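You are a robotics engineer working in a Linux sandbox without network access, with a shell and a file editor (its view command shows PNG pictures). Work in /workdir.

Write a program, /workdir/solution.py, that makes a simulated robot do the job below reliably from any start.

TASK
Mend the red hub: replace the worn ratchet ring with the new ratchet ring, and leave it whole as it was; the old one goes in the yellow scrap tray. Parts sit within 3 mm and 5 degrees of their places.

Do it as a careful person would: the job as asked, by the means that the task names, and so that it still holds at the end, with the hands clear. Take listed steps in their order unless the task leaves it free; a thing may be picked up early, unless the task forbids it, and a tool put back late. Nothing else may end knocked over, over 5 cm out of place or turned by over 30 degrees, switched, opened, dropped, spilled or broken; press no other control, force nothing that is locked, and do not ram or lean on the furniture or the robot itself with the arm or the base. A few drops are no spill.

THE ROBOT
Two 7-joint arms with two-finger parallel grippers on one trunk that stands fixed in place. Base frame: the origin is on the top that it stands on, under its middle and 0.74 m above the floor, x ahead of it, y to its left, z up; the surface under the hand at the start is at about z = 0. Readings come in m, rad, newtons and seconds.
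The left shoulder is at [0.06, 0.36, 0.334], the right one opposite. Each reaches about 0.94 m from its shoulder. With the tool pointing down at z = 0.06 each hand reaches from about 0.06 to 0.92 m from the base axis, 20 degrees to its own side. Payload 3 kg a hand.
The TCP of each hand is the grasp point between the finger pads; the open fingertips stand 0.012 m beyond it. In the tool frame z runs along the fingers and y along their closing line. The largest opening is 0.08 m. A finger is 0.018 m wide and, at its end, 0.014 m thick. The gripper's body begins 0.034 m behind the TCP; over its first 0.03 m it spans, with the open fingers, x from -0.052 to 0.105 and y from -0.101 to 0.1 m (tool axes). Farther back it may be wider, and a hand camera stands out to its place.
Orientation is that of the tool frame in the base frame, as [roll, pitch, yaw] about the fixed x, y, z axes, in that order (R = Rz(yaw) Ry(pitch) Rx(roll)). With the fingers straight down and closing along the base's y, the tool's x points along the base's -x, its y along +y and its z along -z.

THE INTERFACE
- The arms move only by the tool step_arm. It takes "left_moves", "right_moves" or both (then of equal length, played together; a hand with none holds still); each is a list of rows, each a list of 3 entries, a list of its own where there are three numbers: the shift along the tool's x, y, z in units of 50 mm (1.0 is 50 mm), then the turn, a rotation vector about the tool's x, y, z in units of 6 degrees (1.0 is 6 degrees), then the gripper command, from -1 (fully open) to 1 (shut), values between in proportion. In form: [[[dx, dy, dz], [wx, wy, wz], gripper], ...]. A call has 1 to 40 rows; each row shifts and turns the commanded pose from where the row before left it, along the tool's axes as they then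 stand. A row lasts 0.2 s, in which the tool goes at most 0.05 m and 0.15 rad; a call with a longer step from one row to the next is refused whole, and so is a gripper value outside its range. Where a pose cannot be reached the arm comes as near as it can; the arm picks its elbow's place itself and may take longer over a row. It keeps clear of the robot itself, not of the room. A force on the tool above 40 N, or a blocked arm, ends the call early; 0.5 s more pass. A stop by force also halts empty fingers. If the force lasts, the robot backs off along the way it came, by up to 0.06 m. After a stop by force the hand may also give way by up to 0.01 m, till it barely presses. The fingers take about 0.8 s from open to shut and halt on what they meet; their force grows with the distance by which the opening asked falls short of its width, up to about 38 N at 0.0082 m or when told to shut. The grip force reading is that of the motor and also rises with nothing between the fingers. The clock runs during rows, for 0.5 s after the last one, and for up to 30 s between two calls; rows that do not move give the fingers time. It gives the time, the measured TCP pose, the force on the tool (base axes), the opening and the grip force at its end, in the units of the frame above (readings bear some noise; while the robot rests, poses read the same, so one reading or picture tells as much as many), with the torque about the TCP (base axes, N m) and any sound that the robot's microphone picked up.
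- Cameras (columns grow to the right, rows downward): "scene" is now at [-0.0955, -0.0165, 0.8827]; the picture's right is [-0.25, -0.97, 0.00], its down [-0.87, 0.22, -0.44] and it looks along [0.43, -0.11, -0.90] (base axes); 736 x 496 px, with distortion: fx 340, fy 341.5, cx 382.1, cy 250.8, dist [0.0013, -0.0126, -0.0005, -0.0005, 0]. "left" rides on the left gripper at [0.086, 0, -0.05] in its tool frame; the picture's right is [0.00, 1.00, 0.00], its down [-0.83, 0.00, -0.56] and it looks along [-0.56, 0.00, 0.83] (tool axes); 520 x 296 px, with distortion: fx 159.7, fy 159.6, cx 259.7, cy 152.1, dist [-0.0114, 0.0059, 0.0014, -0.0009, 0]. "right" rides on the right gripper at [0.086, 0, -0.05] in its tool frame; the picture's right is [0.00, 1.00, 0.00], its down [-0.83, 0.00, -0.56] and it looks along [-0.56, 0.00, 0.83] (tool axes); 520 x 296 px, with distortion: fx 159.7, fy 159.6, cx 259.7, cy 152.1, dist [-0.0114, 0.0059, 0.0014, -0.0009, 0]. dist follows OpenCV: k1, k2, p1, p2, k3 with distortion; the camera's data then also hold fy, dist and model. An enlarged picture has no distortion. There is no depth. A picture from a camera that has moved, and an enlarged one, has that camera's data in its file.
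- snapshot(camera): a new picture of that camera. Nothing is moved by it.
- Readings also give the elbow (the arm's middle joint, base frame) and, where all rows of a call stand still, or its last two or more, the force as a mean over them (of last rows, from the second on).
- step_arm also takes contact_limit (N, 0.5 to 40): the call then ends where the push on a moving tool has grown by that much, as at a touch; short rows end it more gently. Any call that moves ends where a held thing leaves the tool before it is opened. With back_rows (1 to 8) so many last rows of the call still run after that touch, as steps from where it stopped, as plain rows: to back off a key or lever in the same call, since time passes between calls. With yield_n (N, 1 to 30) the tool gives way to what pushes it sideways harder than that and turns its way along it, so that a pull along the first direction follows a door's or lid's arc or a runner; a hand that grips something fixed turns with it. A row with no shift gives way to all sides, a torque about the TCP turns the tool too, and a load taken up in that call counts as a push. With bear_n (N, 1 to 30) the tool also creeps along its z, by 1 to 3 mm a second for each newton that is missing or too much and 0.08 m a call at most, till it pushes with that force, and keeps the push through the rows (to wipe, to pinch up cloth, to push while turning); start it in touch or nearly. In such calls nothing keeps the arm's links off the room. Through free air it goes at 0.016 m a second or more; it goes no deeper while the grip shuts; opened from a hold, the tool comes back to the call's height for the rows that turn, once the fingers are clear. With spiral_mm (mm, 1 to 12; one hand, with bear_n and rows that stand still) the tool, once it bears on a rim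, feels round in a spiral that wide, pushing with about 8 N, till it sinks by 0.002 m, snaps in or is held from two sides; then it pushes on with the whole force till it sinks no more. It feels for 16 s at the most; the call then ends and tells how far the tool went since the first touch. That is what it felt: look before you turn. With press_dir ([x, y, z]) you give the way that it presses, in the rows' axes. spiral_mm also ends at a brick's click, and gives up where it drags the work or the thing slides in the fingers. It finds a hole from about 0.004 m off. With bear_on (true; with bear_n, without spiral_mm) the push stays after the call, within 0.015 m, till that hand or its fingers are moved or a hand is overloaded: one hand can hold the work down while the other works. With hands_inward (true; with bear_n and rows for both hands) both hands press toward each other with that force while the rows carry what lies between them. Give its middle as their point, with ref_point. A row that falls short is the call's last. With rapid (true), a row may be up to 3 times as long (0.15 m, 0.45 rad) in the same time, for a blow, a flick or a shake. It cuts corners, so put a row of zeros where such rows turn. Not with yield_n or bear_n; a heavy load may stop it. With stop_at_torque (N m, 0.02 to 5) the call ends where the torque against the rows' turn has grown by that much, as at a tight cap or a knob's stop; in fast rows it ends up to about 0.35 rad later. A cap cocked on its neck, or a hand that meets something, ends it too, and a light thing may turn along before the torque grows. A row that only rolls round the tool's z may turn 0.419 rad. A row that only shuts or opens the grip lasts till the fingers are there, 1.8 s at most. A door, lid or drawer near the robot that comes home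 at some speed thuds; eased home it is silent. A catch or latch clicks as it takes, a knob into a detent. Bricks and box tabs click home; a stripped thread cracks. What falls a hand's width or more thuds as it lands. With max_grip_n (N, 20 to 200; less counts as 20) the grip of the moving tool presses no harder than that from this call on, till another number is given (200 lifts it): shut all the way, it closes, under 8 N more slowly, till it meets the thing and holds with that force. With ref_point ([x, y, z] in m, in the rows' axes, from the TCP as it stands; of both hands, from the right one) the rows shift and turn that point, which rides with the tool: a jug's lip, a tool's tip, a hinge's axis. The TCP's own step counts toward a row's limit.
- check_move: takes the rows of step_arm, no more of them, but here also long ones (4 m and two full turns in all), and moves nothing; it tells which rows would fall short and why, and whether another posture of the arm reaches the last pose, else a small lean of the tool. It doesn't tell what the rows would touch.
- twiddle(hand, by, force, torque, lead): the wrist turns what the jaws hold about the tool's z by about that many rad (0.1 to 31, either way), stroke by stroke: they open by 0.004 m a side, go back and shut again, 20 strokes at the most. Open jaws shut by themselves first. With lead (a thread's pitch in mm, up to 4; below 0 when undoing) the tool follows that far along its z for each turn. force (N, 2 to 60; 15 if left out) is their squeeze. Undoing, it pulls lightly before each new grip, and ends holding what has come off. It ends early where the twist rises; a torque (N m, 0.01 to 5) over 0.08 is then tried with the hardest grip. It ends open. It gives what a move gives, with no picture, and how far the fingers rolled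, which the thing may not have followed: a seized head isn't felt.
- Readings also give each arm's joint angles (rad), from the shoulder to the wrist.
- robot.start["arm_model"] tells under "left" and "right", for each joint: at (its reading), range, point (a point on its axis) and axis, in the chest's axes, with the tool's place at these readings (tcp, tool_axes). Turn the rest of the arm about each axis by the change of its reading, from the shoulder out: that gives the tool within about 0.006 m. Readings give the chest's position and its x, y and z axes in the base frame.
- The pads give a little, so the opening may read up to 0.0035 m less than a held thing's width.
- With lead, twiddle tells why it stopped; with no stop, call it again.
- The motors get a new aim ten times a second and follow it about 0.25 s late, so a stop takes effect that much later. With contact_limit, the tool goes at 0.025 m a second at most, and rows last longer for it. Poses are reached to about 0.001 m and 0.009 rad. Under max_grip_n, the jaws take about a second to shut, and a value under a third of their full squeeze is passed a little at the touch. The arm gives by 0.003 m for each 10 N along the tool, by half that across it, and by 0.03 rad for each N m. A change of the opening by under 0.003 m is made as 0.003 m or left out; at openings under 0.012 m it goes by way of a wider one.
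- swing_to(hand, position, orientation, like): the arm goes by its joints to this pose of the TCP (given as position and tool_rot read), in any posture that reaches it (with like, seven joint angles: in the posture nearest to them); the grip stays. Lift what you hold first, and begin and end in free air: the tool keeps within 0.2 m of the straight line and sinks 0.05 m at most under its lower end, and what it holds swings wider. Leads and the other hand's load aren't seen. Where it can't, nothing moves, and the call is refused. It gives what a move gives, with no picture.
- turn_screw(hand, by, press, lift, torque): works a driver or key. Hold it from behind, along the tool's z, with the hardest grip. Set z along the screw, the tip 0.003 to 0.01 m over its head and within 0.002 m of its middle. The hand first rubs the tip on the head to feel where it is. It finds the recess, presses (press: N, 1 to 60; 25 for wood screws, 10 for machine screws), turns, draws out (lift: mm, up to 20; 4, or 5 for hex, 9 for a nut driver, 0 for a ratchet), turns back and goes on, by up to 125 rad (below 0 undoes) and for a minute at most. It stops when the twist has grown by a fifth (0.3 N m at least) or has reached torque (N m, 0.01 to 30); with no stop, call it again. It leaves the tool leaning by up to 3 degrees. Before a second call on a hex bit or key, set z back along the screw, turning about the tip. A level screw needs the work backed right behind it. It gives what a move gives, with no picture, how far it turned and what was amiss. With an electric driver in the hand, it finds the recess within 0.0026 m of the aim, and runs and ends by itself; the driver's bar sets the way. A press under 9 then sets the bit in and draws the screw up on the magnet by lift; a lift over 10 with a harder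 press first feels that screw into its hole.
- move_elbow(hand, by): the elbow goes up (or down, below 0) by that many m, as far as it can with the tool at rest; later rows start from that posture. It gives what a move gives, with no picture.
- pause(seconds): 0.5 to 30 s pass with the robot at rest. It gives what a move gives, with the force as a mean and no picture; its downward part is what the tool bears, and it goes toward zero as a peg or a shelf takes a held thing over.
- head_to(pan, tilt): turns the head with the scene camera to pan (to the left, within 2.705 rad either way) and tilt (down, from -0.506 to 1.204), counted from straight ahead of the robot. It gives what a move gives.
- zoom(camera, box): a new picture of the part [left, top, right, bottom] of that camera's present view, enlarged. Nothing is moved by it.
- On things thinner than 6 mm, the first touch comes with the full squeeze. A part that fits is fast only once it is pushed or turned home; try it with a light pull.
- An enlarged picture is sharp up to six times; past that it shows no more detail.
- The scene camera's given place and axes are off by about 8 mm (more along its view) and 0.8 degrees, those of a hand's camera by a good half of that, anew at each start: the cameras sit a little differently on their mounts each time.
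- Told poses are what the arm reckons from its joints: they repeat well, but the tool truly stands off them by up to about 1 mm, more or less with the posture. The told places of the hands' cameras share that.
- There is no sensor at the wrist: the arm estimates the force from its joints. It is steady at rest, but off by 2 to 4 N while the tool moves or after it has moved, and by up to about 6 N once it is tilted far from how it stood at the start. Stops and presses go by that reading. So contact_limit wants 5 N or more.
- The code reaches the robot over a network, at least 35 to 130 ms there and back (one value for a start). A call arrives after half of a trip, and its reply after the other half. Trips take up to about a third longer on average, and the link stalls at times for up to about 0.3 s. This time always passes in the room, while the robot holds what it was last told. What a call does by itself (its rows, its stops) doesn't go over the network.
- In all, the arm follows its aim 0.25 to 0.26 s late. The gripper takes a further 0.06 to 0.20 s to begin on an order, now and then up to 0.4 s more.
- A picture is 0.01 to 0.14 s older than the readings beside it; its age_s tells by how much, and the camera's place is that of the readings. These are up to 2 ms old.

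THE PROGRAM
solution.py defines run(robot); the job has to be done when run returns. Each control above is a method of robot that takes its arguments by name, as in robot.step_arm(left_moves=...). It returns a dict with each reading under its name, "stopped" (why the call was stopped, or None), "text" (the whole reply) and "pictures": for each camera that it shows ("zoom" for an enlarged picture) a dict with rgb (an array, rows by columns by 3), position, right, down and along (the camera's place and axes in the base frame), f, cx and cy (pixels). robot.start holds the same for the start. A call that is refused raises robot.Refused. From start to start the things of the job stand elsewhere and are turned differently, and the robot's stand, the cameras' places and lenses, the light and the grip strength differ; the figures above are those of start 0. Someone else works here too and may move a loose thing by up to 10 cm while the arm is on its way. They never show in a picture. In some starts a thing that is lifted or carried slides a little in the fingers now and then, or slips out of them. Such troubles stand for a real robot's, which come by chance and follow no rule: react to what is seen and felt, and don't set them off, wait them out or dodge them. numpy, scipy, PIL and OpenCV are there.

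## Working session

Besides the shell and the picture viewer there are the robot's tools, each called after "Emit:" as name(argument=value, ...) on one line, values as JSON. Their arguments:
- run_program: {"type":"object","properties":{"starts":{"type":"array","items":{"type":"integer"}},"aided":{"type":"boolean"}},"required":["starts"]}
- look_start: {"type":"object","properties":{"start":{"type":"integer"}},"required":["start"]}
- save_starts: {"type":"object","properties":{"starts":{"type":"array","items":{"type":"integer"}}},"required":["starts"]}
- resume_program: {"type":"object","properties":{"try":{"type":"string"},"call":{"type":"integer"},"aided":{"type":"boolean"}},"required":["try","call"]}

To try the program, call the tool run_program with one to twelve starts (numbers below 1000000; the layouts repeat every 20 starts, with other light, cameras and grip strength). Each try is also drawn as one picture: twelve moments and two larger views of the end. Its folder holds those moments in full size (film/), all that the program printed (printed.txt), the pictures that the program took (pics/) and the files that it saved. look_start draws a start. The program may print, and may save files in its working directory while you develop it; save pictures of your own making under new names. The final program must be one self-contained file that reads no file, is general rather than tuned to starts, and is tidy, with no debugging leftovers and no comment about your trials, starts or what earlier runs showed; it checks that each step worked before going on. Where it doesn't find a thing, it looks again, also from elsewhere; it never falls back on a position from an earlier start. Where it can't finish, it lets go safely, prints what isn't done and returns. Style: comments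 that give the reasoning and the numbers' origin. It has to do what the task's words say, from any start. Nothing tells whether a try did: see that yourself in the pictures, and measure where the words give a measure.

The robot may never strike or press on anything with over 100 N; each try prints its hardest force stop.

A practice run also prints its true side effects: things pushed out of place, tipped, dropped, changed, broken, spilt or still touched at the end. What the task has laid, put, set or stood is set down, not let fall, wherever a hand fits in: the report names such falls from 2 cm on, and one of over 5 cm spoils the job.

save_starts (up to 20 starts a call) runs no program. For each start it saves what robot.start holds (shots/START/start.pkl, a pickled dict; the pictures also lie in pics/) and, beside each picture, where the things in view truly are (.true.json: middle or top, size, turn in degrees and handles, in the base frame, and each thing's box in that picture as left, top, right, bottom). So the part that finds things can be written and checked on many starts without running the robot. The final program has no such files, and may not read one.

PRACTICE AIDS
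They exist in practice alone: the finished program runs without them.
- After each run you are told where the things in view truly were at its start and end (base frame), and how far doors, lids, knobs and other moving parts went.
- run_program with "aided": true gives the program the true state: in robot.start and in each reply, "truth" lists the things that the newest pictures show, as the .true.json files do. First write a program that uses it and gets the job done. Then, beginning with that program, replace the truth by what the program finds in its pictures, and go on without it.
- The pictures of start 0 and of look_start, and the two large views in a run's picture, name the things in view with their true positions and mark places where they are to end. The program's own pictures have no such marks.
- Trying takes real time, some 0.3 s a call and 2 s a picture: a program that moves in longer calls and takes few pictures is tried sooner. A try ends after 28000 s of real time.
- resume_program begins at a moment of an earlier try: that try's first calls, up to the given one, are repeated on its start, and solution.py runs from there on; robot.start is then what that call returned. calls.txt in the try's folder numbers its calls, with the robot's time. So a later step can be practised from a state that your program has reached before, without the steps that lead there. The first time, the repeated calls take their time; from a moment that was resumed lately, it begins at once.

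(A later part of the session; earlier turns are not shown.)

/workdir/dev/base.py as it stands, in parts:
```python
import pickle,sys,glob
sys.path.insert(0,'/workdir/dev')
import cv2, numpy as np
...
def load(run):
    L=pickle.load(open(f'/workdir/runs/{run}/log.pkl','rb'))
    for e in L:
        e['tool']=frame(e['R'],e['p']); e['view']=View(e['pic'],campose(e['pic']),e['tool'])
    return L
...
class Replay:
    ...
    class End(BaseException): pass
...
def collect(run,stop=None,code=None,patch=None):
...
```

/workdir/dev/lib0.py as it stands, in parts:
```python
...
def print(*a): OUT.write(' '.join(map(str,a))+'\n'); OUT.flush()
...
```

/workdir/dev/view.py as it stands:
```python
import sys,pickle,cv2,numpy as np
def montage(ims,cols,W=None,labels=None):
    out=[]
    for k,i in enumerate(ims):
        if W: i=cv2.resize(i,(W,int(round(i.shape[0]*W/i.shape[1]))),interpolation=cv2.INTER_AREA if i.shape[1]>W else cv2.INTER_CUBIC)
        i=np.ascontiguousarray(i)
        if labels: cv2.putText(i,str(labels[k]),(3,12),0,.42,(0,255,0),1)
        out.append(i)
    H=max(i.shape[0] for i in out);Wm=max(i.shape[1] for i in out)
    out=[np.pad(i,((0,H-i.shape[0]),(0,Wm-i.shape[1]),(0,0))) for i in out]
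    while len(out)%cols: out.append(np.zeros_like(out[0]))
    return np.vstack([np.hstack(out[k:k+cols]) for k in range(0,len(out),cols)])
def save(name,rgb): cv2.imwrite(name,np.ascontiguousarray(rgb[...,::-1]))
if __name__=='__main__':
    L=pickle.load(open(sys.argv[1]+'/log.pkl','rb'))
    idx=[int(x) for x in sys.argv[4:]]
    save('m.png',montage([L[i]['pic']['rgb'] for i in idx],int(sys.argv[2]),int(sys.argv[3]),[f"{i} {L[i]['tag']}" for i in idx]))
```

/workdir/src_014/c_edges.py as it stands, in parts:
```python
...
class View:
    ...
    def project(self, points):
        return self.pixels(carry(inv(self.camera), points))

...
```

Emit:
run_program(starts=[100,101,102,103,104,105,106,107], aided=true)

```text
start 100: the program ran to its end; ended at 997 s after 711 calls; force stops 0; side effects: tt short1 was pushed out of place; hs ring worn was dropped, not set down; picture: runs/017_start100/film.png
truly, at the start (base frame, m): new ratchet ring middle [0.217, -0.186, 0.005], turned -24.0 degrees; black freehub body middle [0.31, -0.165, 0.14], turned -90.0 degrees; axle end cap middle [0.31, -0.165, 0.168], turned -90.0 degrees; scrap top [0.42, -0.31, 0.004], turned -90.0 degrees; twenty-one-tooth sprocket middle [0.332, -0.475, 0.054], turned 180.0 degrees; hub service leaflet middle [0.611, -0.221, 0.133], turned -85.0 degrees; seventeen-tooth sprocket middle [0.331, -0.435, 0.046], turned 180.0 degrees; sprocket cluster middle [0.33, -0.556, 0.072], turned 90.0 degrees; fifteen-tooth sprocket middle [0.33, -0.514, 0.042], turned -90.0 degrees; bike computer middle [0.49, 0.09, 0.009], turned -90.0 degrees; nineteen-tooth sprocket middle [0.332, -0.595, 0.05], turned 180.0 degrees; sprocket holder middle [0.33, -0.515, 0.019],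 turned -90.0 degrees; yellow scrap tray middle [0.42, -0.31, 0.015], turned -90.0 degrees
truly, at the end (base frame, m): black freehub body middle [0.31, -0.165, 0.14], turned -83.0 degrees; axle end cap middle [0.31, -0.165, 0.17], turned -94.0 degrees; worn ratchet ring middle [0.402, -0.297, 0.009], turned -90.0 degrees; scrap top [0.42, -0.31, 0.004], turned -90.0 degrees
the part slipped out of the fingers
looking for the freehub body
the part slipped out of the fingers
looking for the spring
the part slipped out of the fingers
looking for the worn ring
the new ring is no longer where it was
looking for the new ring
looking for the freehub body
the part slipped out of the fingers
looking for the freehub body
The hub is mended, and the worn ring lies in the scrap tray.

start 101: the program ran to its end; ended at 877 s after 661 calls; force stops 0; side effects: none; picture: runs/017_start101/film.png
truly, at the start (base frame, m): new ratchet ring middle [0.362, -0.123, 0.005], turned 10.0 degrees; black freehub body middle [0.26, -0.215, 0.14], turned -90.0 degrees; axle end cap middle [0.26, -0.215, 0.168], turned -90.0 degrees; scrap top [0.37, -0.36, 0.004], turned -90.0 degrees; hub service leaflet middle [0.564, -0.238, 0.133], turned -98.0 degrees; bike computer middle [0.44, 0.04, 0.009], turned -90.0 degrees; sprocket cluster middle [0.28, -0.606, 0.072], turned 90.0 degrees; twenty-one-tooth sprocket middle [0.282, -0.525, 0.054], turned 180.0 degrees; seventeen-tooth sprocket middle [0.281, -0.485, 0.046], turned 180.0 degrees; fifteen-tooth sprocket middle [0.28, -0.564, 0.042], turned -90.0 degrees; nineteen-tooth sprocket middle [0.282, -0.645, 0.05], turned 180.0 degrees; short silver riser middle [0.33, 0.04, 0.005], turned -90.0 degrees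; grey arm pad middle [0.34, 0.127, 0.011], turned -90.0 degrees; sprocket holder middle [0.28, -0.565, 0.019], turned -90.0 degrees
truly, at the end (base frame, m): new ratchet ring middle [0.26, -0.215, 0.124], turned 25.0 degrees; ratchet spring middle [0.301, -0.117, 0.006], turned -98.0 degrees; black freehub body middle [0.289, -0.088, 0.02], turned -60.0 degrees; axle end cap middle [0.207, -0.008, 0.008], turned -65.0 degrees; worn ratchet ring middle [0.368, -0.36, 0.009], turned -85.0 degrees; scrap top [0.37, -0.36, 0.004], turned -90.0 degrees
the part slipped out of the fingers
looking for the end cap
the part slipped out of the fingers
looking for the spring
the fingers missed the spring
looking for the spring
the spring is no longer where it was
looking for the spring
the spring was not found
looking for the spring
the spring is no longer where it was
looking for the spring
Not done: the spring lies where no hand can grip it.

start 102: the program ran to its end; ended at 2076 s after 1598 calls; force stops 0; side effects: hs ring worn was dropped, not set down; picture: runs/017_start102/film.png
truly, at the start (base frame, m): new ratchet ring middle [0.433, 0.129, 0.005], turned -129.0 degrees; black freehub body middle [0.31, 0.035, 0.14], turned -90.0 degrees; axle end cap middle [0.31, 0.035, 0.168], turned -90.0 degrees; scrap top [0.42, -0.11, 0.004], turned -90.0 degrees; hub service leaflet middle [0.625, -0.04, 0.133], turned -91.0 degrees; cassette leaflet middle [0.633, -0.505, 0.133], turned -90.0 degrees; twenty-one-tooth sprocket middle [0.332, -0.275, 0.054], turned 180.0 degrees; sprocket cluster middle [0.33, -0.356, 0.072], turned 90.0 degrees; seventeen-tooth sprocket middle [0.331, -0.235, 0.046], turned 180.0 degrees; fifteen-tooth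 sprocket middle [0.33, -0.315, 0.042], turned -90.0 degrees; yellow scrap tray middle [0.42, -0.11, 0.015], turned -90.0 degrees; nineteen-tooth sprocket middle [0.332, -0.395, 0.05], turned 180.0 degrees; sprocket holder middle [0.33, -0.315, 0.019], turned -90.0 degrees; bike computer middle [0.49, 0.29, 0.009], turned -90.0 degrees
truly, at the end (base frame, m): new ratchet ring middle [0.31, 0.035, 0.124], turned -115.0 degrees; black freehub body middle [0.31, 0.035, 0.14], turned -76.0 degrees; axle end cap middle [0.337, -0.17, 0.011], turned -55.0 degrees; worn ratchet ring middle [0.396, -0.083, 0.009], turned -90.0 degrees; scrap top [0.42, -0.11, 0.004], turned -90.0 degrees
the part slipped out of the fingers
looking for the end cap
the part slipped out of the fingers
looking for the spring
the part slipped out of the fingers
looking for the worn ring
the end cap is no longer where it was
looking for the end cap
the end cap was not found
looking for the end cap
the end cap is no longer where it was
looking for the end cap
the end cap is no longer where it was
looking for the end cap
the end cap is no longer where it was
looking for the end cap
the end cap was not found
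looking for the end cap
the end cap is no longer where it was
looking for the end cap
the end cap was not found
looking for the end cap
the end cap was not found
looking for the end cap
the end cap is no longer where it was
looking for the end cap
the end cap was not found
looking for the end cap
the end cap was not found
looking for the end cap
the end cap was not found
looking for the end cap
the end cap was not found
looking for the end cap
the end cap was not found
Not done: the end cap did not get to the hub.

start 103: the program ran to its end; ended at 858 s after 628 calls; force stops 0; side effects: none; picture: runs/017_start103/film.png
truly, at the start (base frame, m): new ratchet ring middle [0.218, -0.089, 0.005], turned -163.0 degrees; black freehub body middle [0.31, -0.215, 0.14], turned -90.0 degrees; axle end cap middle [0.31, -0.215, 0.168], turned -90.0 degrees; scrap top [0.42, -0.36, 0.004], turned -90.0 degrees; sprocket cluster middle [0.33, -0.606, 0.072], turned 90.0 degrees; hub service leaflet middle [0.636, -0.233, 0.133], turned -91.0 degrees; twenty-one-tooth sprocket middle [0.332, -0.525, 0.054], turned 180.0 degrees; seventeen-tooth sprocket middle [0.331, -0.485, 0.046], turned 180.0 degrees; fifteen-tooth sprocket middle [0.33, -0.564, 0.042], turned -90.0 degrees; nineteen-tooth sprocket middle [0.332, -0.645, 0.05], turned 180.0 degrees; bike computer middle [0.49, 0.04, 0.009], turned -90.0 degrees; sprocket holder middle [0.33, -0.565, 0.019], turned -90.0 degrees
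truly, at the end (base frame, m): black freehub body middle [0.31, -0.215, 0.14], turned -120.0 degrees; axle end cap middle [0.31, -0.215, 0.168], turned 163.0 degrees; worn ratchet ring middle [0.421, -0.337, 0.009], turned -120.0 degrees; scrap top [0.42, -0.36, 0.004], turned -90.0 degrees
the part slipped out of the fingers
looking for the end cap
the part slipped out of the fingers
looking for the freehub body
the part slipped out of the fingers
looking for the spring
the new ring is no longer where it was
looking for the new ring
the part slipped out of the fingers
looking for the new ring
The hub is mended, and the worn ring lies in the scrap tray.

start 104: the program ran to its end; ended at 2075 s after 1274 calls; force stops 0; side effects: none; picture: runs/017_start104/film.png
truly, at the start (base frame, m): new ratchet ring middle [0.403, -0.209, 0.005], turned -114.0 degrees; black freehub body middle [0.26, -0.215, 0.14], turned -90.0 degrees; axle end cap middle [0.26, -0.215, 0.168], turned -90.0 degrees; scrap top [0.37, -0.36, 0.004], turned -90.0 degrees; seventeen-tooth sprocket middle [0.281, -0.485, 0.046], turned 180.0 degrees; twenty-one-tooth sprocket middle [0.282, -0.525, 0.054], turned 180.0 degrees; sprocket cluster middle [0.28, -0.606, 0.072], turned 90.0 degrees; yellow scrap tray middle [0.37, -0.36, 0.015], turned -90.0 degrees; fifteen-tooth sprocket middle [0.28, -0.564, 0.042], turned -90.0 degrees; hub service leaflet middle [0.56, -0.235, 0.133], turned -84.0 degrees; bike computer middle [0.44, 0.04, 0.009], turned -90.0 degrees; sprocket holder middle [0.28, -0.565, 0.019], turned -90.0 degrees; nineteen-tooth sprocket middle [0.282, -0.645, 0.05], turned 180.0 degrees; short silver riser middle [0.33, 0.04, 0.005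], turned -90.0 degrees; grey arm pad middle [0.34, 0.127, 0.011], turned -90.0 degrees
truly, at the end (base frame, m): 
the part slipped out of the fingers
looking for the end cap
the part slipped out of the fingers
looking for the spring
the part slipped out of the fingers
looking for the worn ring
the part slipped out of the fingers
looking for the freehub body
the end cap is no longer where it was
looking for the end cap
the end cap is no longer where it was
looking for the end cap
the end cap is no longer where it was
looking for the end cap
the end cap was not found
looking for the end cap
the end cap is no longer where it was
looking for the end cap
Not done: the end cap lies where no hand can grip it.

start 105: the program ran to its end; ended at 872 s after 612 calls; force stops 0; side effects: hs ring worn was dropped, not set down; picture: runs/017_start105/film.png
truly, at the start (base frame, m): new ratchet ring middle [0.168, -0.006, 0.005], turned 180.0 degrees; black freehub body middle [0.26, 0.085, 0.14], turned -90.0 degrees; axle end cap middle [0.26, 0.085, 0.168], turned -90.0 degrees; scrap top [0.37, -0.06, 0.004], turned -90.0 degrees; bike computer middle [0.44, 0.34, 0.009], turned -90.0 degrees; hub service leaflet middle [0.557, 0.004, 0.133], turned -83.0 degrees; short silver riser middle [0.33, 0.34, 0.005], turned -90.0 degrees; grey arm pad middle [0.34, 0.427, 0.011], turned -90.0 degrees; tall red riser middle [0.21, 0.34, 0.01], turned -90.0 degrees; seventeen-tooth sprocket middle [0.281, -0.185, 0.046], turned 180.0 degrees; twenty-one-tooth sprocket middle [0.282, -0.225, 0.054], turned 180.0 degrees; yellow scrap tray middle [0.37, -0.06, 0.015], turned -90.0 degrees
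truly, at the end (base frame, m): new ratchet ring middle [0.26, 0.085, 0.124], turned 137.0 degrees; ratchet spring middle [0.44, 0.152, 0.012], turned -103.0 degrees; black freehub body middle [0.402, 0.381, 0.019], turned -44.0 degrees; axle end cap middle [0.275, -0.067, 0.008], turned 70.0 degrees; worn ratchet ring middle [0.343, -0.07, 0.009], turned 87.0 degrees; scrap top [0.37, -0.06, 0.004], turned -90.0 degrees
the part slipped out of the fingers
looking for the end cap
the part slipped out of the fingers
looking for the freehub body
the part slipped out of the fingers
looking for the spring
the part slipped out of the fingers
looking for the worn ring
the part slipped out of the fingers
looking for the new ring
Not done: the spring lies where no hand can grip it.

start 106: the program ran to its end; ended at 473 s after 311 calls; force stops 0; side effects: hs ring worn was dropped, not set down; picture: runs/017_start106/film.png
truly, at the start (base frame, m): new ratchet ring middle [0.161, -0.097, 0.005], turned -36.0 degrees; black freehub body middle [0.31, -0.215, 0.14], turned -90.0 degrees; axle end cap middle [0.31, -0.215, 0.168], turned -90.0 degrees; scrap top [0.42, -0.36, 0.004], turned -90.0 degrees; seventeen-tooth sprocket middle [0.331, -0.485, 0.046], turned 180.0 degrees; twenty-one-tooth sprocket middle [0.332, -0.525, 0.054], turned 180.0 degrees; bike computer middle [0.49, 0.04, 0.009], turned -90.0 degrees; sprocket cluster middle [0.33, -0.606, 0.072], turned 90.0 degrees; hub service leaflet middle [0.623, -0.261, 0.133], turned -86.0 degrees; fifteen-tooth sprocket middle [0.33, -0.564, 0.042], turned -90.0 degrees; yellow scrap tray middle [0.42, -0.36, 0.015], turned -90.0 degrees; short silver riser middle [0.38, 0.04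, 0.005], turned -90.0 degrees
truly, at the end (base frame, m): new ratchet ring middle [0.161, -0.097, 0.005], turned -36.0 degrees; black freehub body middle [0.36, -0.13, 0.02], turned -135.0 degrees; axle end cap middle [0.444, -0.168, 0.011], turned -21.0 degrees; worn ratchet ring middle [0.405, -0.325, 0.009], turned -160.0 degrees; scrap top [0.42, -0.361, 0.004], turned -90.0 degrees; yellow scrap tray middle [0.42, -0.361, 0.015], turned -90.0 degrees; hub service leaflet middle [0.623, -0.261, 0.133], turned -86.0 degrees; seventeen-tooth sprocket middle [0.331, -0.485, 0.046], turned 180.0 degrees; twenty-one-tooth sprocket middle [0.332, -0.525, 0.054], turned 180.0 degrees; sprocket cluster middle [0.33, -0.606, 0.072], turned 90.0 degrees; sprocket holder middle [0.33, -0.565, 0.019], turned -90.0 degrees; nineteen-tooth sprocket middle [0.332, -0.645, 0.05], turned 180.0 degrees
the part slipped out of the fingers
looking for the end cap
the part slipped out of the fingers
looking for the freehub body
the part slipped out of the fingers
looking for the spring
the part slipped out of the fingers
looking for the worn ring
Not done: the arm cannot get over the bench.

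start 107: the program ran to its end; ended at 2925 s after 2445 calls; force stops 0; side effects: hs cap on the floor; picture: runs/017_start107/film.png
truly, at the start (base frame, m): new ratchet ring middle [0.4, 0.105, 0.005], turned -89.0 degrees; black freehub body middle [0.31, 0.035, 0.14], turned -90.0 degrees; axle end cap middle [0.31, 0.035, 0.168], turned -90.0 degrees; scrap top [0.42, -0.11, 0.004], turned -90.0 degrees; hub service leaflet middle [0.606, -0.044, 0.133], turned -85.0 degrees; twenty-one-tooth sprocket middle [0.332, -0.275, 0.054], turned 180.0 degrees; seventeen-tooth sprocket middle [0.331, -0.235, 0.046], turned 180.0 degrees; yellow scrap tray middle [0.42, -0.11, 0.015], turned -90.0 degrees; sprocket cluster middle [0.33, -0.356, 0.072], turned 90.0 degrees; fifteen-tooth sprocket middle [0.33, -0.314, 0.042], turned -90.0 degrees; nineteen-tooth sprocket middle [0.332, -0.395, 0.05], turned 180.0 degrees; sprocket holder middle [0.33, -0.315, 0.019], turned -90.0 degrees; cassette leaflet middle [0.634, -0.505, 0.133], turned -90.0 degrees; bike computer middle [0.49, 0.29, 0.009], turned -90.0 degrees
truly, at the end (base frame, m): new ratchet ring middle [0.31, 0.035, 0.124], turned 177.0 degrees; ratchet spring middle [0.31, 0.034, 0.132], turned -83.0 degrees; black freehub body middle [0.039, -0.06, 0.019], turned 125.0 degrees; worn ratchet ring middle [0.417, -0.109, 0.009], turned -95.0 degrees; scrap top [0.42, -0.11, 0.004], turned -90.0 degrees
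the part slipped out of the fingers
looking for the end cap
the end cap was not found
looking for the end cap
the part slipped out of the fingers
looking for the freehub body
the freehub body was not found
looking for the freehub body
the freehub body was not found
looking for the freehub body
the freehub body was not found
looking for the freehub body
the freehub body was not found
looking for the freehub body
the freehub body was not found
looking for the freehub body
the freehub body was not found
looking for the freehub body
the freehub body was not found
looking for the freehub body
the freehub body was not found
looking for the freehub body
the freehub body was not found
looking for the freehub body
the part slipped out of the fingers
looking for the spring
the part slipped out of the fingers
looking for the new ring
the part slipped out of the fingers
looking for the spring
the freehub body is no longer where it was
looking for the freehub body
the freehub body was not found
looking for the freehub body
the freehub body was not found
looking for the freehub body
the freehub body was not found
looking for the freehub body
the freehub body was not found
looking for the freehub body
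the freehub body was not found
looking for the freehub body
Not done: the arm cannot get over the hub.
```

```bash
cd /workdir && cat > dev/t.sh <<'E'
#!/bin/bash
# t.sh run [from] [to]: terse story with call numbers
awk -v lo=${2:-0} -v hi=${3:-99999} '{ if ($1 ~ /^[0-9]+$/) {n=$1; if ($0 !~ /stopped/) next; $0="   stop " $3 " " $5 $6 $7 " " $11} if (n>=lo && n<=hi) print n, $0 }' /workdir/runs/$1/out.txt | grep -v " seat \| free \| in hand \|scene \|survey hub\|whole hub\| ring \[(\|in tray\|looking for\|slipped out\| identify [12] \|axle 0" | grep -v "${X:-shows}" | sed 's/np.float[0-9]*//g; s/array//g; s/freehub //; s/end cap/cap/; s/  */ /g; s/\[ /[/g; s/\(\.[0-9][0-9][0-9]\)[0-9]*/\1/g' | cut -c1-${W:-130}
E
chmod +x dev/t.sh; dev/t.sh 017_start100; echo; dev/t.sh 017_start101
```

```text
80 teeth 0.000 0.810
80 ## RIGHT identify new ring [0.2 -0.4 -1.1] lean 0 true [0.217, -0.186, 0.005] 0
83 grip cap left [0.310 -0.164 0.174] [0. 0.]
93 down cap left [0.412 -0.084 0.015] [0. 0.]
104 stop l [0.412,-0.083,0.016] 0.021
111 grip body left [0.310 -0.164 0.143] [0. 0.]
120 down body left [0.292 -0.036 0.024] [0. 0.]
122 ## DROP body [0.304 -0.100 0.238]
158 likely body (0.428,0.072)0.32 (0.408,0.152)0.12 (0.440,0.044)0.11 (0.380,0.168)0.10 (0.372,0.260)0.09
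173 ## WRONG identify body [-2.7 1.4 1.2] lean 90 true [0.429, 0.073, 0.019] 94
178 grip spring left [0.309 -0.164 0.142] [0. 0.]
187 down spring left [0.292 -0.036 0.013] [0. 0.]
190 ## DROP spring [0.292 -0.035 0.224]
219 likely spring (0.272,-0.024)0.62 (0.448,0.052)0.31 (0.416,0.048)0.27 (0.452,0.212)0.26 (0.392,0.092)0.26
232 ## NOTRUTH identify spring [0.269 -0.022 -0.000]
236 grip worn ring left [0.309 -0.165 0.134] [0. 0.]
245 down worn ring left [0.419 -0.312 0.019] [0. 0.]
249 ## DROP worn ring [0.42 -0.311 0.226]
281 likely worn ring (0.400,-0.296)0.31 (0.448,0.056)0.05 (0.572,-0.388)0.05 (0.740,-0.184)0.05 (0.264,-0.204)0.05
294 ## RIGHT identify worn ring [0.5 0.2 -0.4] lean 0 true [0.402, -0.297, 0.009] 0
297 grip new ring left [0.217 -0.186 0.013] [0. 0.]
306 ## MISSED check new ring ([0.233, -0.137, 0.005], 0)
306 ## the new ring is no longer where it was
331 likely new ring (0.232,-0.136)0.48 (0.380,-0.292)0.10 (0.448,-0.272)0.09 (0.452,-0.320)0.07 (0.332,-0.172)0.06
342 teeth 0.000 0.81
342 ## RIGHT identify new ring [0.2 0.2 -0.7] lean 0 true [0.233, -0.137, 0.005] 0
342 grip new ring left [0.233 -0.136 0.014] [0. 0.]
352 teeth 0.000 0.771
365 thread new ring [-0.195 0.064 -0.628]
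370 grip spring left [0.269 -0.022 0.012] [0. 0.]
380 ## NOTRUTH check spring [0.271 -0.022 -0.000]
395 thread spring [-0.137 0.068 1.810]
400 grip body left [0.422 0.074 0.023] [0. 0.]
412 ## WRONG check body [-2.9 1.5 1.4] lean 90 true [0.429, 0.073, 0.019] 94
418 down body left [0.344 -0.041 0.022] [0. 0.]
430 stop l [0.343,-0.043,0.022] 0.053
434 grip body left [0.344 -0.041 0.022] [0. 0.]
447 down body left [0.345 -0.041 0.023] [0. 0.]
458 stop l [0.345,-0.042,0.023] 0.053
462 ## WRONG check body [-2.8 -1.2 0.7] lean 92 true [0.349, -0.04, 0.019] 94
462 grip body left [0.343 -0.042 0.022] [0. 0.]
469 ## WRONG check body [-3. -1. 0.6] lean 92 true [0.349, -0.04, 0.019] 94
475 down body left [0.345 -0.041 0.023] [0. 0.]
485 stop l [0.345,-0.041,0.023] 0.040
489 ## MISSED check body ([0.359, -0.035, 0.019], 94)
514 likely body (0.356,-0.036)0.49 (0.408,0.152)0.14 (0.368,-0.064)0.13 (0.380,0.168)0.13 (0.448,0.196)0.11
528 ## RIGHT identify body [-0.5 1.1 1.4] lean 91 true [0.359, -0.035, 0.019] 94
528 grip body left [0.355 -0.029 0.023] [9. 63.602]
546 down body left [0.208 -0.086 0.031] [63.602 0. ]
547 stop l [0.355,-0.027,0.155] 0
575 likely body (0.368,-0.024)0.47 (0.404,0.156)0.14 (0.376,0.168)0.12 (0.440,0.272)0.11 (0.392,-0.044)0.11
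589 ## RIGHT identify body [-1.1 -0.1 1.5] lean 91 true [0.369, -0.022, 0.019] 94
589 grip body left [0.363 -0.019 0.022] [6. 63.672]
604 down body left [0.240 -0.047 0.031] [63.672 0. ]
620 stop l [0.241,-0.047,0.034] 0.033
624 grip body left [0.256 -0.038 0.024] [0.142 0. ]
650 thread body [-0.149 -0.291 1.069]
655 grip cap left [0.412 -0.089 0.014] [0.008 0. ]
675 thread cap [0.22 -0.385 2.478]
697 ## WRONG identify worn ring [4.2 0.3 -5.2] lean 0 true [0.402, -0.297, 0.009] 0
697 ## The hub is mended, and the worn ring lies in the scrap tray.
711 ## cpu 121.9 calls 712

80 teeth 0.000 0.802
80 ## RIGHT identify new ring [0.4 0.4 -0.9] lean 0 true [0.362, -0.123, 0.005] 0
84 grip cap left [0.260 -0.214 0.175] [0. 0.]
93 down cap left [0.288 -0.088 0.014] [0. 0.]
95 ## DROP cap [0.278 -0.152 0.228]
132 likely cap (0.208,-0.012)0.58 (0.548,-0.016)0.13 (0.332,-0.288)0.13 (0.612,-0.028)0.12 (0.476,0.016)0.12
150 ## RIGHT identify cap [0.2 -0. -0.3] lean 180 true [0.207, -0.008, 0.008] 180
156 grip body left [0.26 -0.214 0.144] [0. 0.]
166 down body left [0.287 -0.088 0.023] [0. 0.]
178 stop l [0.287,-0.088,0.024] 0.034
186 grip spring left [0.259 -0.215 0.142] [0. 0.]
195 down spring left [0.356 -0.043 0.013] [0. 0.]
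209 stop l [0.356,-0.044,0.014] 0.024
217 grip worn ring left [0.259 -0.214 0.134] [0. 0.]
227 down worn ring left [0.368 -0.36 0.020] [0. 0.]
239 stop l [0.368,-0.360,0.022] 0.028
249 grip new ring left [0.362 -0.122 0.014] [0. 0.]
255 teeth 0.000 0.767
268 thread new ring [0.095 -0.126 1.298]
273 grip spring left [0.356 -0.043 0.013] [0.017 0. ]
291 ## DROP spring [0.319 -0.132 0.213]
321 likely spring (0.300,-0.120)0.55 (0.284,-0.060)0.30 (0.224,-0.020)0.23 (0.316,-0.080)0.16 (0.436,0.060)0.13
335 ## WRONG identify spring [-15.4 -21.4 16.4] lean 47 true [0.301, -0.117, 0.006] 12
335 grip spring right [0.285 -0.137 0.026] [15. -15.]
371 ## WRONG check spring [-8.1 -16.4 16.3] lean 47 true [0.301, -0.117, 0.006] 12
378 ## the fingers missed the spring
425 likely spring (0.300,-0.120)0.47 (0.284,-0.060)0.23 (0.500,-0.156)0.14 (0.208,-0.012)0.11 (0.488,-0.252)0.11
437 ## MISSED identify spring ([0.301, -0.117, 0.006], 12)
449 ## MISSED identify spring ([0.301, -0.117, 0.006], 12)
458 ## WRONG identify spring [180.2 -22.3 9.3] lean 92 true [0.301, -0.117, 0.006] 12
458 grip spring left [0.471 -0.138 0.019] [51. -28.721]
469 ## MISSED check spring None
469 ## the spring is no longer where it was
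500 likely spring (0.296,-0.120)0.32 (0.544,-0.084)0.20 (0.500,-0.248)0.16 (0.628,-0.088)0.16 (0.320,-0.100)0.15
512 ## MISSED identify spring ([0.301, -0.117, 0.006], 12)
517 ## MISSED identify spring ([0.301, -0.117, 0.006], 12)
525 ## MISSED identify spring ([0.301, -0.117, 0.006], 12)
528 ## MISSED identify spring None
535 ## the spring was not found
565 likely spring (0.296,-0.120)0.32 (0.544,-0.084)0.20 (0.500,-0.144)0.14 (0.316,-0.096)0.13 (0.596,-0.092)0.13
578 ## MISSED identify spring ([0.301, -0.117, 0.006], 12)
583 ## MISSED identify spring ([0.301, -0.117, 0.006], 12)
589 ## WRONG identify spring [180.2 -8.5 7. ] lean 72 true [0.301, -0.117, 0.006] 12
589 grip spring left [0.479 -0.125 0.015] [45. 45.]
600 ## MISSED check spring None
600 ## the spring is no longer where it was
631 likely spring (0.296,-0.120)0.36 (0.600,-0.096)0.23 (0.320,-0.100)0.17 (0.624,-0.016)0.16 (0.504,-0.240)0.16
643 ## MISSED identify spring ([0.301, -0.117, 0.006], 12)
649 ## WRONG identify spring [317. 38.9 23.4] lean 68 true [0.301, -0.117, 0.006] 12
649 ## Not done: the spring lies where no hand can grip it.
661 ## cpu 89.84 calls 662
```

```bash
cd /workdir && F='grep -v teeth'; dev/t.sh 017_start102 | $F | grep -v "stop [lr]" | head -75 | grep -v "grip .*\[0. 0.\]\|down .*\[0. 0.\]"; echo; dev/t.sh 017_start103 | grep -v "stop [lr]" | grep -v "grip .*\[0. 0.\]\|down .*\[0. 0.\]"
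```

```text
91 ## RIGHT identify new ring [0.7 0.2 -1.2] lean 0 true [0.433, 0.129, 0.005] 0
107 ## DROP cap [0.291 -0.028 0.231]
152 likely cap (0.340,-0.168)0.45 (0.392,-0.032)0.11 (0.540,-0.052)0.11 (0.540,0.076)0.10 (0.488,-0.052)0.10
165 ## MISSED identify cap ([0.337, -0.17, 0.011], 90)
177 ## MISSED identify cap ([0.337, -0.17, 0.011], 90)
185 ## WRONG identify cap [201.3 125.7 7. ] lean 70 true [0.337, -0.17, 0.011] 90
232 ## DROP spring [0.283 -0.092 0.224]
272 likely spring (0.340,-0.168)0.53 (0.276,-0.044)0.45 (0.360,-0.044)0.14 (0.388,-0.024)0.13 (0.544,-0.064)0.12
285 ## MISSED identify spring ([0.274, -0.046, 0.004], 180)
294 ## RIGHT identify spring [0.3 0.2 -0.4] lean 0 true [0.274, -0.046, 0.004] 180
310 ## DROP worn ring [0.414 -0.108 0.227]
349 likely worn ring (0.396,-0.084)0.37 (0.340,-0.168)0.27 (0.620,-0.200)0.07 (0.372,0.072)0.06 (0.536,-0.148)0.05
361 ## RIGHT identify worn ring [0.4 0.3 -0.4] lean 0 true [0.396, -0.083, 0.009] 0
387 thread new ring [0.233 -0.007 0.948]
417 thread spring [0.082 0.532 1.397]
422 grip body right [0.292 0.165 0.028] [15. 15.]
447 thread body [0.515 0.280 0.715]
452 grip cap left [0.534 -0.046 0.020] [45. 45.]
489 ## MISSED check cap ([0.337, -0.17, 0.011], 90)
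489 ## the cap is no longer where it was
541 likely cap (0.336,-0.168)0.39 (0.612,-0.128)0.16 (0.772,0.108)0.16 (0.772,0.052)0.16 (0.672,-0.136)0.16
554 ## MISSED identify cap ([0.337, -0.17, 0.011], 90)
560 ## MISSED identify cap ([0.337, -0.17, 0.011], 90)
567 ## the cap was not found
601 likely cap (0.336,-0.164)0.33 (0.580,0.028)0.20 (0.544,-0.068)0.17 (0.540,0.028)0.16 (0.544,0.084)0.14
614 ## MISSED identify cap ([0.337, -0.17, 0.011], 90)
624 ## MISSED identify cap ([0.337, -0.17, 0.011], 90)
632 ## MISSED identify cap ([0.337, -0.17, 0.011], 90)
638 ## WRONG identify cap [199.9 181.5 7.9] lean 86 true [0.337, -0.17, 0.011] 90
638 grip cap right [0.531 0.011 0.023] [45. 45.]
653 ## MISSED check cap ([0.337, -0.17, 0.011], 90)
653 ## the cap is no longer where it was
688 likely cap (0.336,-0.164)0.31 (0.612,-0.064)0.19 (0.580,0.028)0.19 (0.540,-0.060)0.17 (0.660,-0.060)0.17
701 ## MISSED identify cap ([0.337, -0.17, 0.011], 90)
708 ## MISSED identify cap ([0.337, -0.17, 0.011], 90)
714 ## MISSED identify cap ([0.337, -0.17, 0.011], 90)
721 ## WRONG identify cap [201.3 123.3 10.2] lean 70 true [0.337, -0.17, 0.011] 90
721 grip cap left [0.534 -0.047 0.024 ] [45. 45.]
750 ## MISSED check cap ([0.337, -0.17, 0.011], 90)
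750 ## the cap is no longer where it was
802 likely cap (0.340,-0.168)0.36 (0.580,0.032)0.17 (0.540,-0.048)0.15 (0.608,0.004)0.15 (0.664,-0.056)0.14
815 ## MISSED identify cap ([0.337, -0.17, 0.011], 90)
825 ## MISSED identify cap ([0.337, -0.17, 0.011], 90)
832 ## WRONG identify cap [196.8 140.1 7.1] lean 108 true [0.337, -0.17, 0.011] 90
832 grip cap right [0.527 -0.03 0.023] [51. -30.465]
846 ## MISSED check cap ([0.337, -0.17, 0.011], 90)
846 ## the cap is no longer where it was
882 likely cap (0.336,-0.164)0.29 (0.612,-0.064)0.20 (0.580,0.028)0.18 (0.772,0.068)0.17 (0.776,0.016)0.17
895 ## MISSED identify cap ([0.337, -0.17, 0.011], 90)
902 ## MISSED identify cap ([0.337, -0.17, 0.011], 90)
908 ## MISSED identify cap ([0.337, -0.17, 0.011], 90)
917 ## the cap was not found
951 likely cap (0.336,-0.164)0.38 (0.700,0.144)0.11 (0.532,-0.036)0.10 (0.664,0.140)0.08 (0.532,-0.132)0.08
964 ## MISSED identify cap ([0.337, -0.17, 0.011], 90)
973 ## WRONG identify cap [199.7 151.3 5.8] lean 86 true [0.337, -0.17, 0.011] 90
973 grip cap right [0.531 -0.017 0.021 ] [45. 45.]
987 ## MISSED check cap ([0.337, -0.17, 0.011], 90)
987 ## the cap is no longer where it was
1022 likely cap (0.348,-0.172)0.29 (0.720,0.028)0.21 (0.720,0.060)0.19 (0.612,-0.068)0.17 (0.540,0.068)0.16
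1035 ## MISSED identify cap ([0.337, -0.17, 0.011], 90)
1042 ## MISSED identify cap ([0.337, -0.17, 0.011], 90)
1049 ## the cap was not found
1083 likely cap (0.332,-0.164)0.26 (0.580,0.032)0.21 (0.580,-0.064)0.14 (0.356,-0.184)0.14 (0.488,-0.048)0.14
1096 ## MISSED identify cap ([0.337, -0.17, 0.011], 90)
1106 ## MISSED identify cap ([0.337, -0.17, 0.011], 90)

82 teeth 0.000 0.810
82 ## RIGHT identify new ring [-0.1 0.1 -1. ] lean 0 true [0.218, -0.089, 0.005] 0
99 ## DROP cap [0.352 -0.092 0.224]
131 likely cap (0.328,-0.140)0.69 (0.256,-0.148)0.14 (0.288,0.008)0.10 (0.488,0.040)0.10 (0.336,0.032)0.10
141 ## RIGHT identify cap [0.1 0.2 -0.2] lean 0 true [0.326, -0.137, 0.008] 0
203 ## DROP spring [0.359 -0.142 0.226 ]
236 likely spring (0.376,-0.096)0.47 (0.444,-0.144)0.25 (0.416,-0.112)0.21 (0.412,-0.168)0.21 (0.492,0.044)0.14
248 ## RIGHT identify spring [0.5 -0.1 -0.7] lean 0 true [0.375, -0.092, 0.004] 180
294 ## MISSED check new ring ([0.172, -0.058, 0.005], 0)
294 ## the new ring is no longer where it was
320 likely new ring (0.172,-0.060)0.60 (0.444,-0.148)0.06 (0.300,-0.196)0.06 (0.328,-0.136)0.05 (0.260,-0.180)0.05
339 teeth 0.000 0.813
339 ## RIGHT identify new ring [-0.6 -0.4 -0.9] lean 0 true [0.172, -0.058, 0.005] 0
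347 teeth 0.000 0.779
355 ## DROP new ring [0.213 -0.117 0.220]
386 likely new ring (0.168,-0.120)0.64 (0.444,-0.148)0.09 (0.444,-0.332)0.06 (0.412,-0.168)0.06 (0.344,-0.144)0.05
406 teeth 0.001 0.815
406 ## RIGHT identify new ring [0.3 -0.3 -0.9] lean 0 true [0.168, -0.119, 0.005] 0
414 teeth 0.001 0.781
428 thread new ring [0.067 -0.581 -0.501]
456 thread spring [0.082 0.028 0.490]
461 grip body left [0.416 -0.140 0.024] [0.102 0. ]
487 thread body [0.490 -0.311 0.958]
492 grip cap right [0.326 -0.134 0.016] [45. 45.]
537 down cap right [0.221 -0.105 0.016] [45. 0.]
556 grip cap left [0.224 -0.108 0.015 ] [0.079 0. ]
594 thread cap [0.14 -0.347 2.515]
614 ## WRONG identify worn ring [3.2 0.3 -5.2] lean 0 true [0.421, -0.337, 0.009] 0
614 ## The hub is mended, and the worn ring lies in the scrap tray.
628 ## cpu 67.57 calls 629
```

```bash
cd /workdir && for s in 104 105 106; do echo == $s; dev/t.sh 017_start$s | grep -v "stop [lr]" | grep -v "grip .*\[0. 0.\]\|down .*\[0. 0.\]" | head -44 | cut -c1-110; done
```

```text
== 104
84 teeth 0.000 0.812
84 ## RIGHT identify new ring [0.4 0.2 -1.2] lean 0 true [0.403, -0.209, 0.005] 0
99 ## DROP cap [0.278 -0.152 0.227]
136 likely cap (0.256,-0.064)0.66 (0.464,0.008)0.13 (0.212,-0.140)0.13 (0.512,-0.036)0.12 (0.484,-0.276)0.11
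153 ## MISSED identify cap ([0.252, -0.061, 0.011], 90)
165 ## WRONG identify cap [194.5 86. 3.8] lean 70 true [0.252, -0.061, 0.011] 90
212 ## DROP spring [0.193 -0.100 0.224]
243 likely spring (0.196,-0.076)0.73 (0.252,-0.060)0.59 (0.388,-0.144)0.20 (0.360,-0.104)0.15 (0.352,-0.160)0.
258 ## RIGHT identify spring [-0.9 0.5 -0.8] lean 0 true [0.193, -0.073, 0.004] 180
273 ## DROP worn ring [0.302 -0.131 0.437]
298 likely worn ring (0.276,-0.084)0.49 (0.252,-0.064)0.15 (0.392,-0.136)0.13 (0.316,-0.252)0.08 (0.224,-0.252
314 ## NOTRUTH identify worn ring [0.276 -0.082 -0.001]
322 ## NOTRUTH check worn ring [0.276 -0.082 -0.001]
351 grip new ring left [0.403 -0.208 0.016] [30. 30.]
364 teeth 0.002 0.943
380 thread new ring [0.663 -0.247 0.902]
412 thread spring [0.112 -0.747 0.700]
417 grip body left [0.361 -0.132 0.024 ] [0.020 0. ]
437 ## DROP body [0.313 -0.176 0.322 ]
468 likely body (0.192,-0.072)0.41 (0.100,-0.076)0.12 (0.204,-0.100)0.11 (0.368,-0.332)0.09 (0.468,0.048)0.08
482 ## RIGHT identify body [0.7 -1. 0.3] lean 90 true [0.193, -0.073, 0.019] 94
628 grip body left [0.292 -0.090 0.021] [9. 61.340]
642 down body left [0.308 -0.111 0.032] [61.340 0. ]
663 grip body left [0.313 -0.094 0.024] [0.201 0. ]
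689 thread body [0.532 0.251 1.068]
709 ## WRONG check cap [343.1 96.8 3.8] lean 70 true [0.096, -0.072, 0.011] 90
747 ## WRONG check cap [342.6 96. 3.7] lean 70 true [0.096, -0.072, 0.011] 90
751 grip cap left [0.445 0.024 0.017] [30. 30.]
781 ## MISSED check cap ([0.096, -0.072, 0.011], 90)
781 ## the cap is no longer where it was
802 likely cap (0.456,0.044)0.21 (0.588,-0.040)0.19 (0.100,-0.076)0.18 (0.220,0.108)0.16 (0.580,-0.080)0.16
815 ## MISSED identify cap ([0.096, -0.072, 0.011], 90)
819 ## MISSED identify cap ([0.096, -0.072, 0.011], 90)
831 ## WRONG identify cap [-3.4 0.2 0.6] lean 107 true [0.096, -0.072, 0.011] 90
831 grip cap left [0.098 -0.071 0.018] [30. 52.51]
839 ## MISSED check cap ([0.096, -0.072, 0.011], 90)
839 ## the cap is no longer where it was
865 likely cap (0.100,-0.076)0.46 (0.212,-0.140)0.10 (0.208,-0.284)0.08 (0.448,0.068)0.08 (0.464,0.008)0.07
884 ## MISSED identify cap ([0.096, -0.072, 0.011], 90)
893 ## MISSED identify cap ([0.096, -0.072, 0.011], 90)
902 ## MISSED identify cap ([0.096, -0.072, 0.011], 90)
916 ## WRONG identify cap [346.7 141.6 13. ] lean 69 true [0.096, -0.072, 0.011] 90
916 grip cap right [0.442 0.070 0.034] [15. 53.712]
941 ## MISSED check cap ([0.096, -0.072, 0.011], 90)
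== 105
88 teeth 0.000 0.813
88 ## RIGHT identify new ring [-0.6 0.1 -1.2] lean 0 true [0.168, -0.006, 0.005] 0
105 ## DROP cap [0.239 -0.043 0.225]
143 likely cap (0.276,-0.064)0.57 (0.532,-0.304)0.10 (0.648,-0.076)0.10 (0.184,0.012)0.10 (0.316,0.008)0.09
154 ## RIGHT identify cap [0.1 -0.2 -0.6] lean 180 true [0.275, -0.067, 0.008] 180
202 likely body (0.396,0.372)0.33 (0.416,0.396)0.17 (0.384,0.344)0.08 (0.276,-0.048)0.07 (0.344,0.508)0.06
214 ## RIGHT identify body [-0.3 -0.7 -0.2] lean 93 true [0.402, 0.381, 0.019] 94
233 ## DROP spring [0.316 0.145 0.23 ]
269 likely spring (0.440,0.152)0.42 (0.388,0.352)0.35 (0.436,0.388)0.27 (0.296,0.476)0.22 (0.300,0.408)0.21
281 ## RIGHT identify spring [0.4 -0.8 -1.7] lean 45 true [0.44, 0.152, 0.012] 52
297 ## DROP worn ring [0.322 0.016 0.228]
334 likely worn ring (0.344,-0.072)0.38 (0.388,0.352)0.07 (0.276,-0.048)0.06 (0.428,0.392)0.05 (0.212,0.136)0.
347 ## RIGHT identify worn ring [0.5 -0.7 -2.4] lean 0 true [0.343, -0.07, 0.009] 180
362 teeth 0.000 0.782
371 ## DROP new ring [0.195 0.027 0.216]
408 likely new ring (0.160,0.056)0.57 (0.360,-0.088)0.09 (0.328,-0.088)0.07 (0.388,0.352)0.06 (0.392,-0.088)0.
420 teeth 0.000 0.817
420 ## RIGHT identify new ring [0.1 -0.4 -1.3] lean 0 true [0.162, 0.055, 0.005] 0
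426 teeth 0.001 0.780
440 thread new ring [0.299 0.582 -0.562]
445 grip spring right [0.431 0.150 0.017 ] [27. 14.765]
459 ## WRONG check spring [4. -0. -1.6] lean 45 true [0.44, 0.152, 0.012] 52
462 grip spring right [0.431 0.150 0.017] [21. 20.765]
475 ## WRONG check spring [2.6 -0.6 -1.6] lean 45 true [0.44, 0.152, 0.012] 52
478 grip spring right [0.431 0.150 0.017] [24. 17.765]
494 grip spring right [0.431 0.150 0.015] [39. -5.765]
511 grip spring right [0.431 0.150 0.018] [15. 26.765]
527 grip spring right [0.431 0.150 0.018 ] [18. 23.765]
543 grip spring right [0.431 0.150 0.018] [12. 29.765]
559 grip spring left [0.433 0.151 0.017] [48. 3.234]
604 ## Not done: the spring lies where no hand can grip it.
612 ## cpu 47.82 calls 613
== 106
88 teeth 0.001 0.818
88 ## RIGHT identify new ring [0.1 0.4 -0.5] lean 0 true [0.161, -0.097, 0.005] 0
104 ## DROP cap [0.335 -0.153 0.227]
142 likely cap (0.444,-0.172)0.44 (0.252,-0.156)0.11 (0.572,-0.200)0.10 (0.368,-0.288)0.10 (0.700,-0.388)0.10
153 ## MISSED identify cap ([0.444, -0.168, 0.011], 90)
163 ## WRONG identify cap [-192.3 2.4 22.6] lean 75 true [0.444, -0.168, 0.011] 90
178 ## DROP body [0.336 -0.154 0.236]
216 likely body (0.360,-0.132)0.26 (0.444,-0.168)0.16 (0.372,-0.160)0.11 (0.284,-0.188)0.07 (0.272,0.020)0.06
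226 ## RIGHT identify body [0.5 0. 0.1] lean 0 true [0.36, -0.13, 0.02] 0
241 ## DROP spring [0.376 -0.158 0.224 ]
273 likely spring (0.372,-0.204)0.53 (0.448,-0.168)0.47 (0.368,-0.160)0.36 (0.388,-0.136)0.36 (0.360,-0.100)0.
287 ## RIGHT identify spring [0.4 0.6 -0.4] lean 0 true [0.371, -0.209, 0.004] 180
305 ## DROP worn ring [0.415 -0.335 0.227]
310 ## Not done: the arm cannot get over the bench.
311 ## cpu 76.63 calls 312
```

```bash
cd /workdir && cat > dev/ids.py <<'E'
# collect all identify/check calls of aided runs, with the truth
import sys; sys.path.insert(0,'/workdir/dev')
from base import *
import os
N={'end cap':'axle end cap','freehub body':'black freehub body','spring':'ratchet spring','worn ring':'worn ratchet ring','new ring':'new ratchet ring'}
pk=lambda v:(dict(rgb=v.rgb,f=v.focal,cx=v.middle[0],cy=v.middle[1]),v.camera,v.tool,v.grey)
for run in sys.argv[1:]:
    D=[]
    def patch(g,job,r):
        old=g['Job'].identify
        def ident(s,part,place,views,*a,**k):
            ok=old(s,part,place,views,*a,**k); t=None
            for n,kk,o in r.log[max(0,r.i-60):r.i+1][::-1]:
                if isinstance(o,dict) and t is None:
                    t=next((t for t in o.get('truth') or [] if t['name']==N[part.name]),None)
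            D.append(dict(run=run,i=r.i,name=part.name,place=place,views=[pk(v) for v in views],ok=ok,pose=part.pose if ok else None,true=t,hub=s.bench.hub))
            if len(D)>=24: raise r.End('enough')
            return ok
        g['Job'].identify=ident
    collect(run,patch=patch)
    pickle.dump(D,open(f'/workdir/runs/{run}/ids.pkl','wb'))
E
(python3 dev/ids.py 017_start100 017_start102 017_start104 017_start106 & python3 dev/ids.py 017_start101 017_start103 017_start105 017_start107; wait) 2>&1 | tail; cat > /tmp/a.py <<'E'
import sys; sys.path.insert(0,'/workdir/dev')
from base import *
ims=[]
for f in sorted(glob.glob('/workdir/runs/017*/ids.pkl')):
    seen=set()
    for d in pickle.load(open(f,'rb')):
        t=d['true']
        if t and norm(np.array(t['centre'][:2])-d['place'])<.02 and d['name'] in('end cap','spring') and t['tilt'] not in(0,180) and (d['name'],round(t['centre'][0],2)) not in seen:
            seen.add((d['name'],round(t['centre'][0],2))); print(d['run'],d['i'],d['name'],t['centre'],t['tilt'],t['yaw'],d['ok'])
            for v in map(mk,d['views']):
                c=v.project(np.array(t['centre'])).astype(int); im=cv2.getRectSubPix(v.rgb,(130,130),tuple(map(float,c)))
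                ims.append(cv2.resize((255*(im/255.)**.8).astype('uint8'),None,fx=2,fy=2,interpolation=cv2.INTER_CUBIC))
while len(ims)%6: ims.append(ims[0]*0)
cv2.imwrite('/workdir/m.png',np.vstack([np.hstack(ims[i:i+6]) for i in range(0,len(ims),6)])[...,::-1])
E
python3 /tmp/a.py
```

```text
replay ends at 649 the spring lies where no hand can grip it
replay ends at 604 the spring lies where no hand can grip it
replay ends at 767 enough
replay ends at 964 enough
replay ends at 1262 the end cap lies where no hand can grip it
replay ends at 310 the arm cannot get over the bench
017_start101 335 spring [0.301, -0.117, 0.006] 12 -98.0 True
017_start102 165 end cap [0.337, -0.17, 0.011] 90 -55.0 False
017_start104 153 end cap [0.252, -0.061, 0.011] 90 -1.0 False
017_start104 831 end cap [0.096, -0.072, 0.011] 90 -176.0 True
017_start105 281 spring [0.44, 0.152, 0.012] 52 -103.0 True
017_start106 153 end cap [0.444, -0.168, 0.011] 90 -21.0 False
```

View /workdir/m.png

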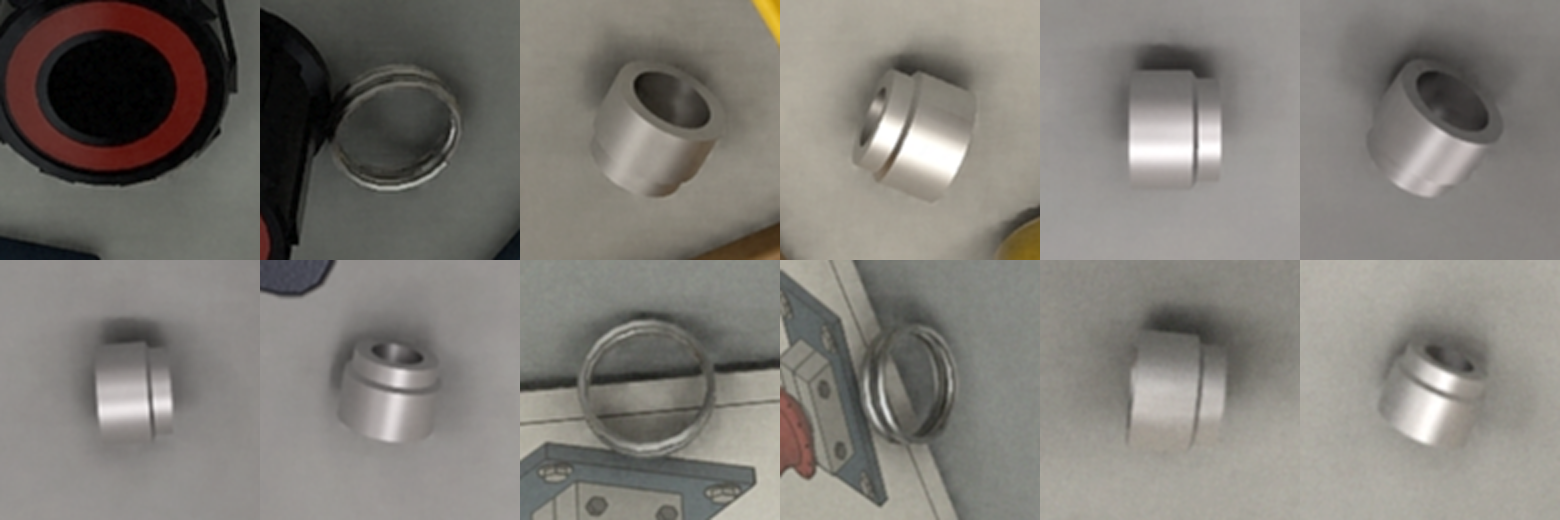

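```bash
cd /workdir && for s in 102:165 104:153 106:153 101:335 104:165 102:185; do X=zzz dev/t.sh 017_start${s%:*} ${s#*:} ${s#*:} | grep shows; grep -A1 "^ *${s#*:} zoom" runs/017_start${s%:*}/out.txt | tail -1; done
```

```text
165 shows cap 0.338 0.988 [0.332 -0.163 0.011] 93.09
   identify 2 0.2309 180 0.3382 93.09
153 shows cap 0.310 1 [0.250 -0.062 -0.000] 0.051
   identify 2 0.3107 0.05145 0.3811 92.95
153 shows cap 0.25 1 [0.442 -0.167 0. ] 0.039
   identify 2 0.25 0.03944 0.3003 86.75
335 shows spring 0.535 0.600 [0.285 -0.135 0.02 ] 47.35
   identify 2 0.3821 0.03143 0.5353 47.35
165 shows cap 0.491 0.894 [0.446 0.032 0.012 ] 69.98
   identify 2 0.1465 180 0.4918 69.98
185 shows cap 0.454 0.853 [0.531 -0.048 0.015] 69.58
   identify 2 0.1536 180 0.4542 69.58
```

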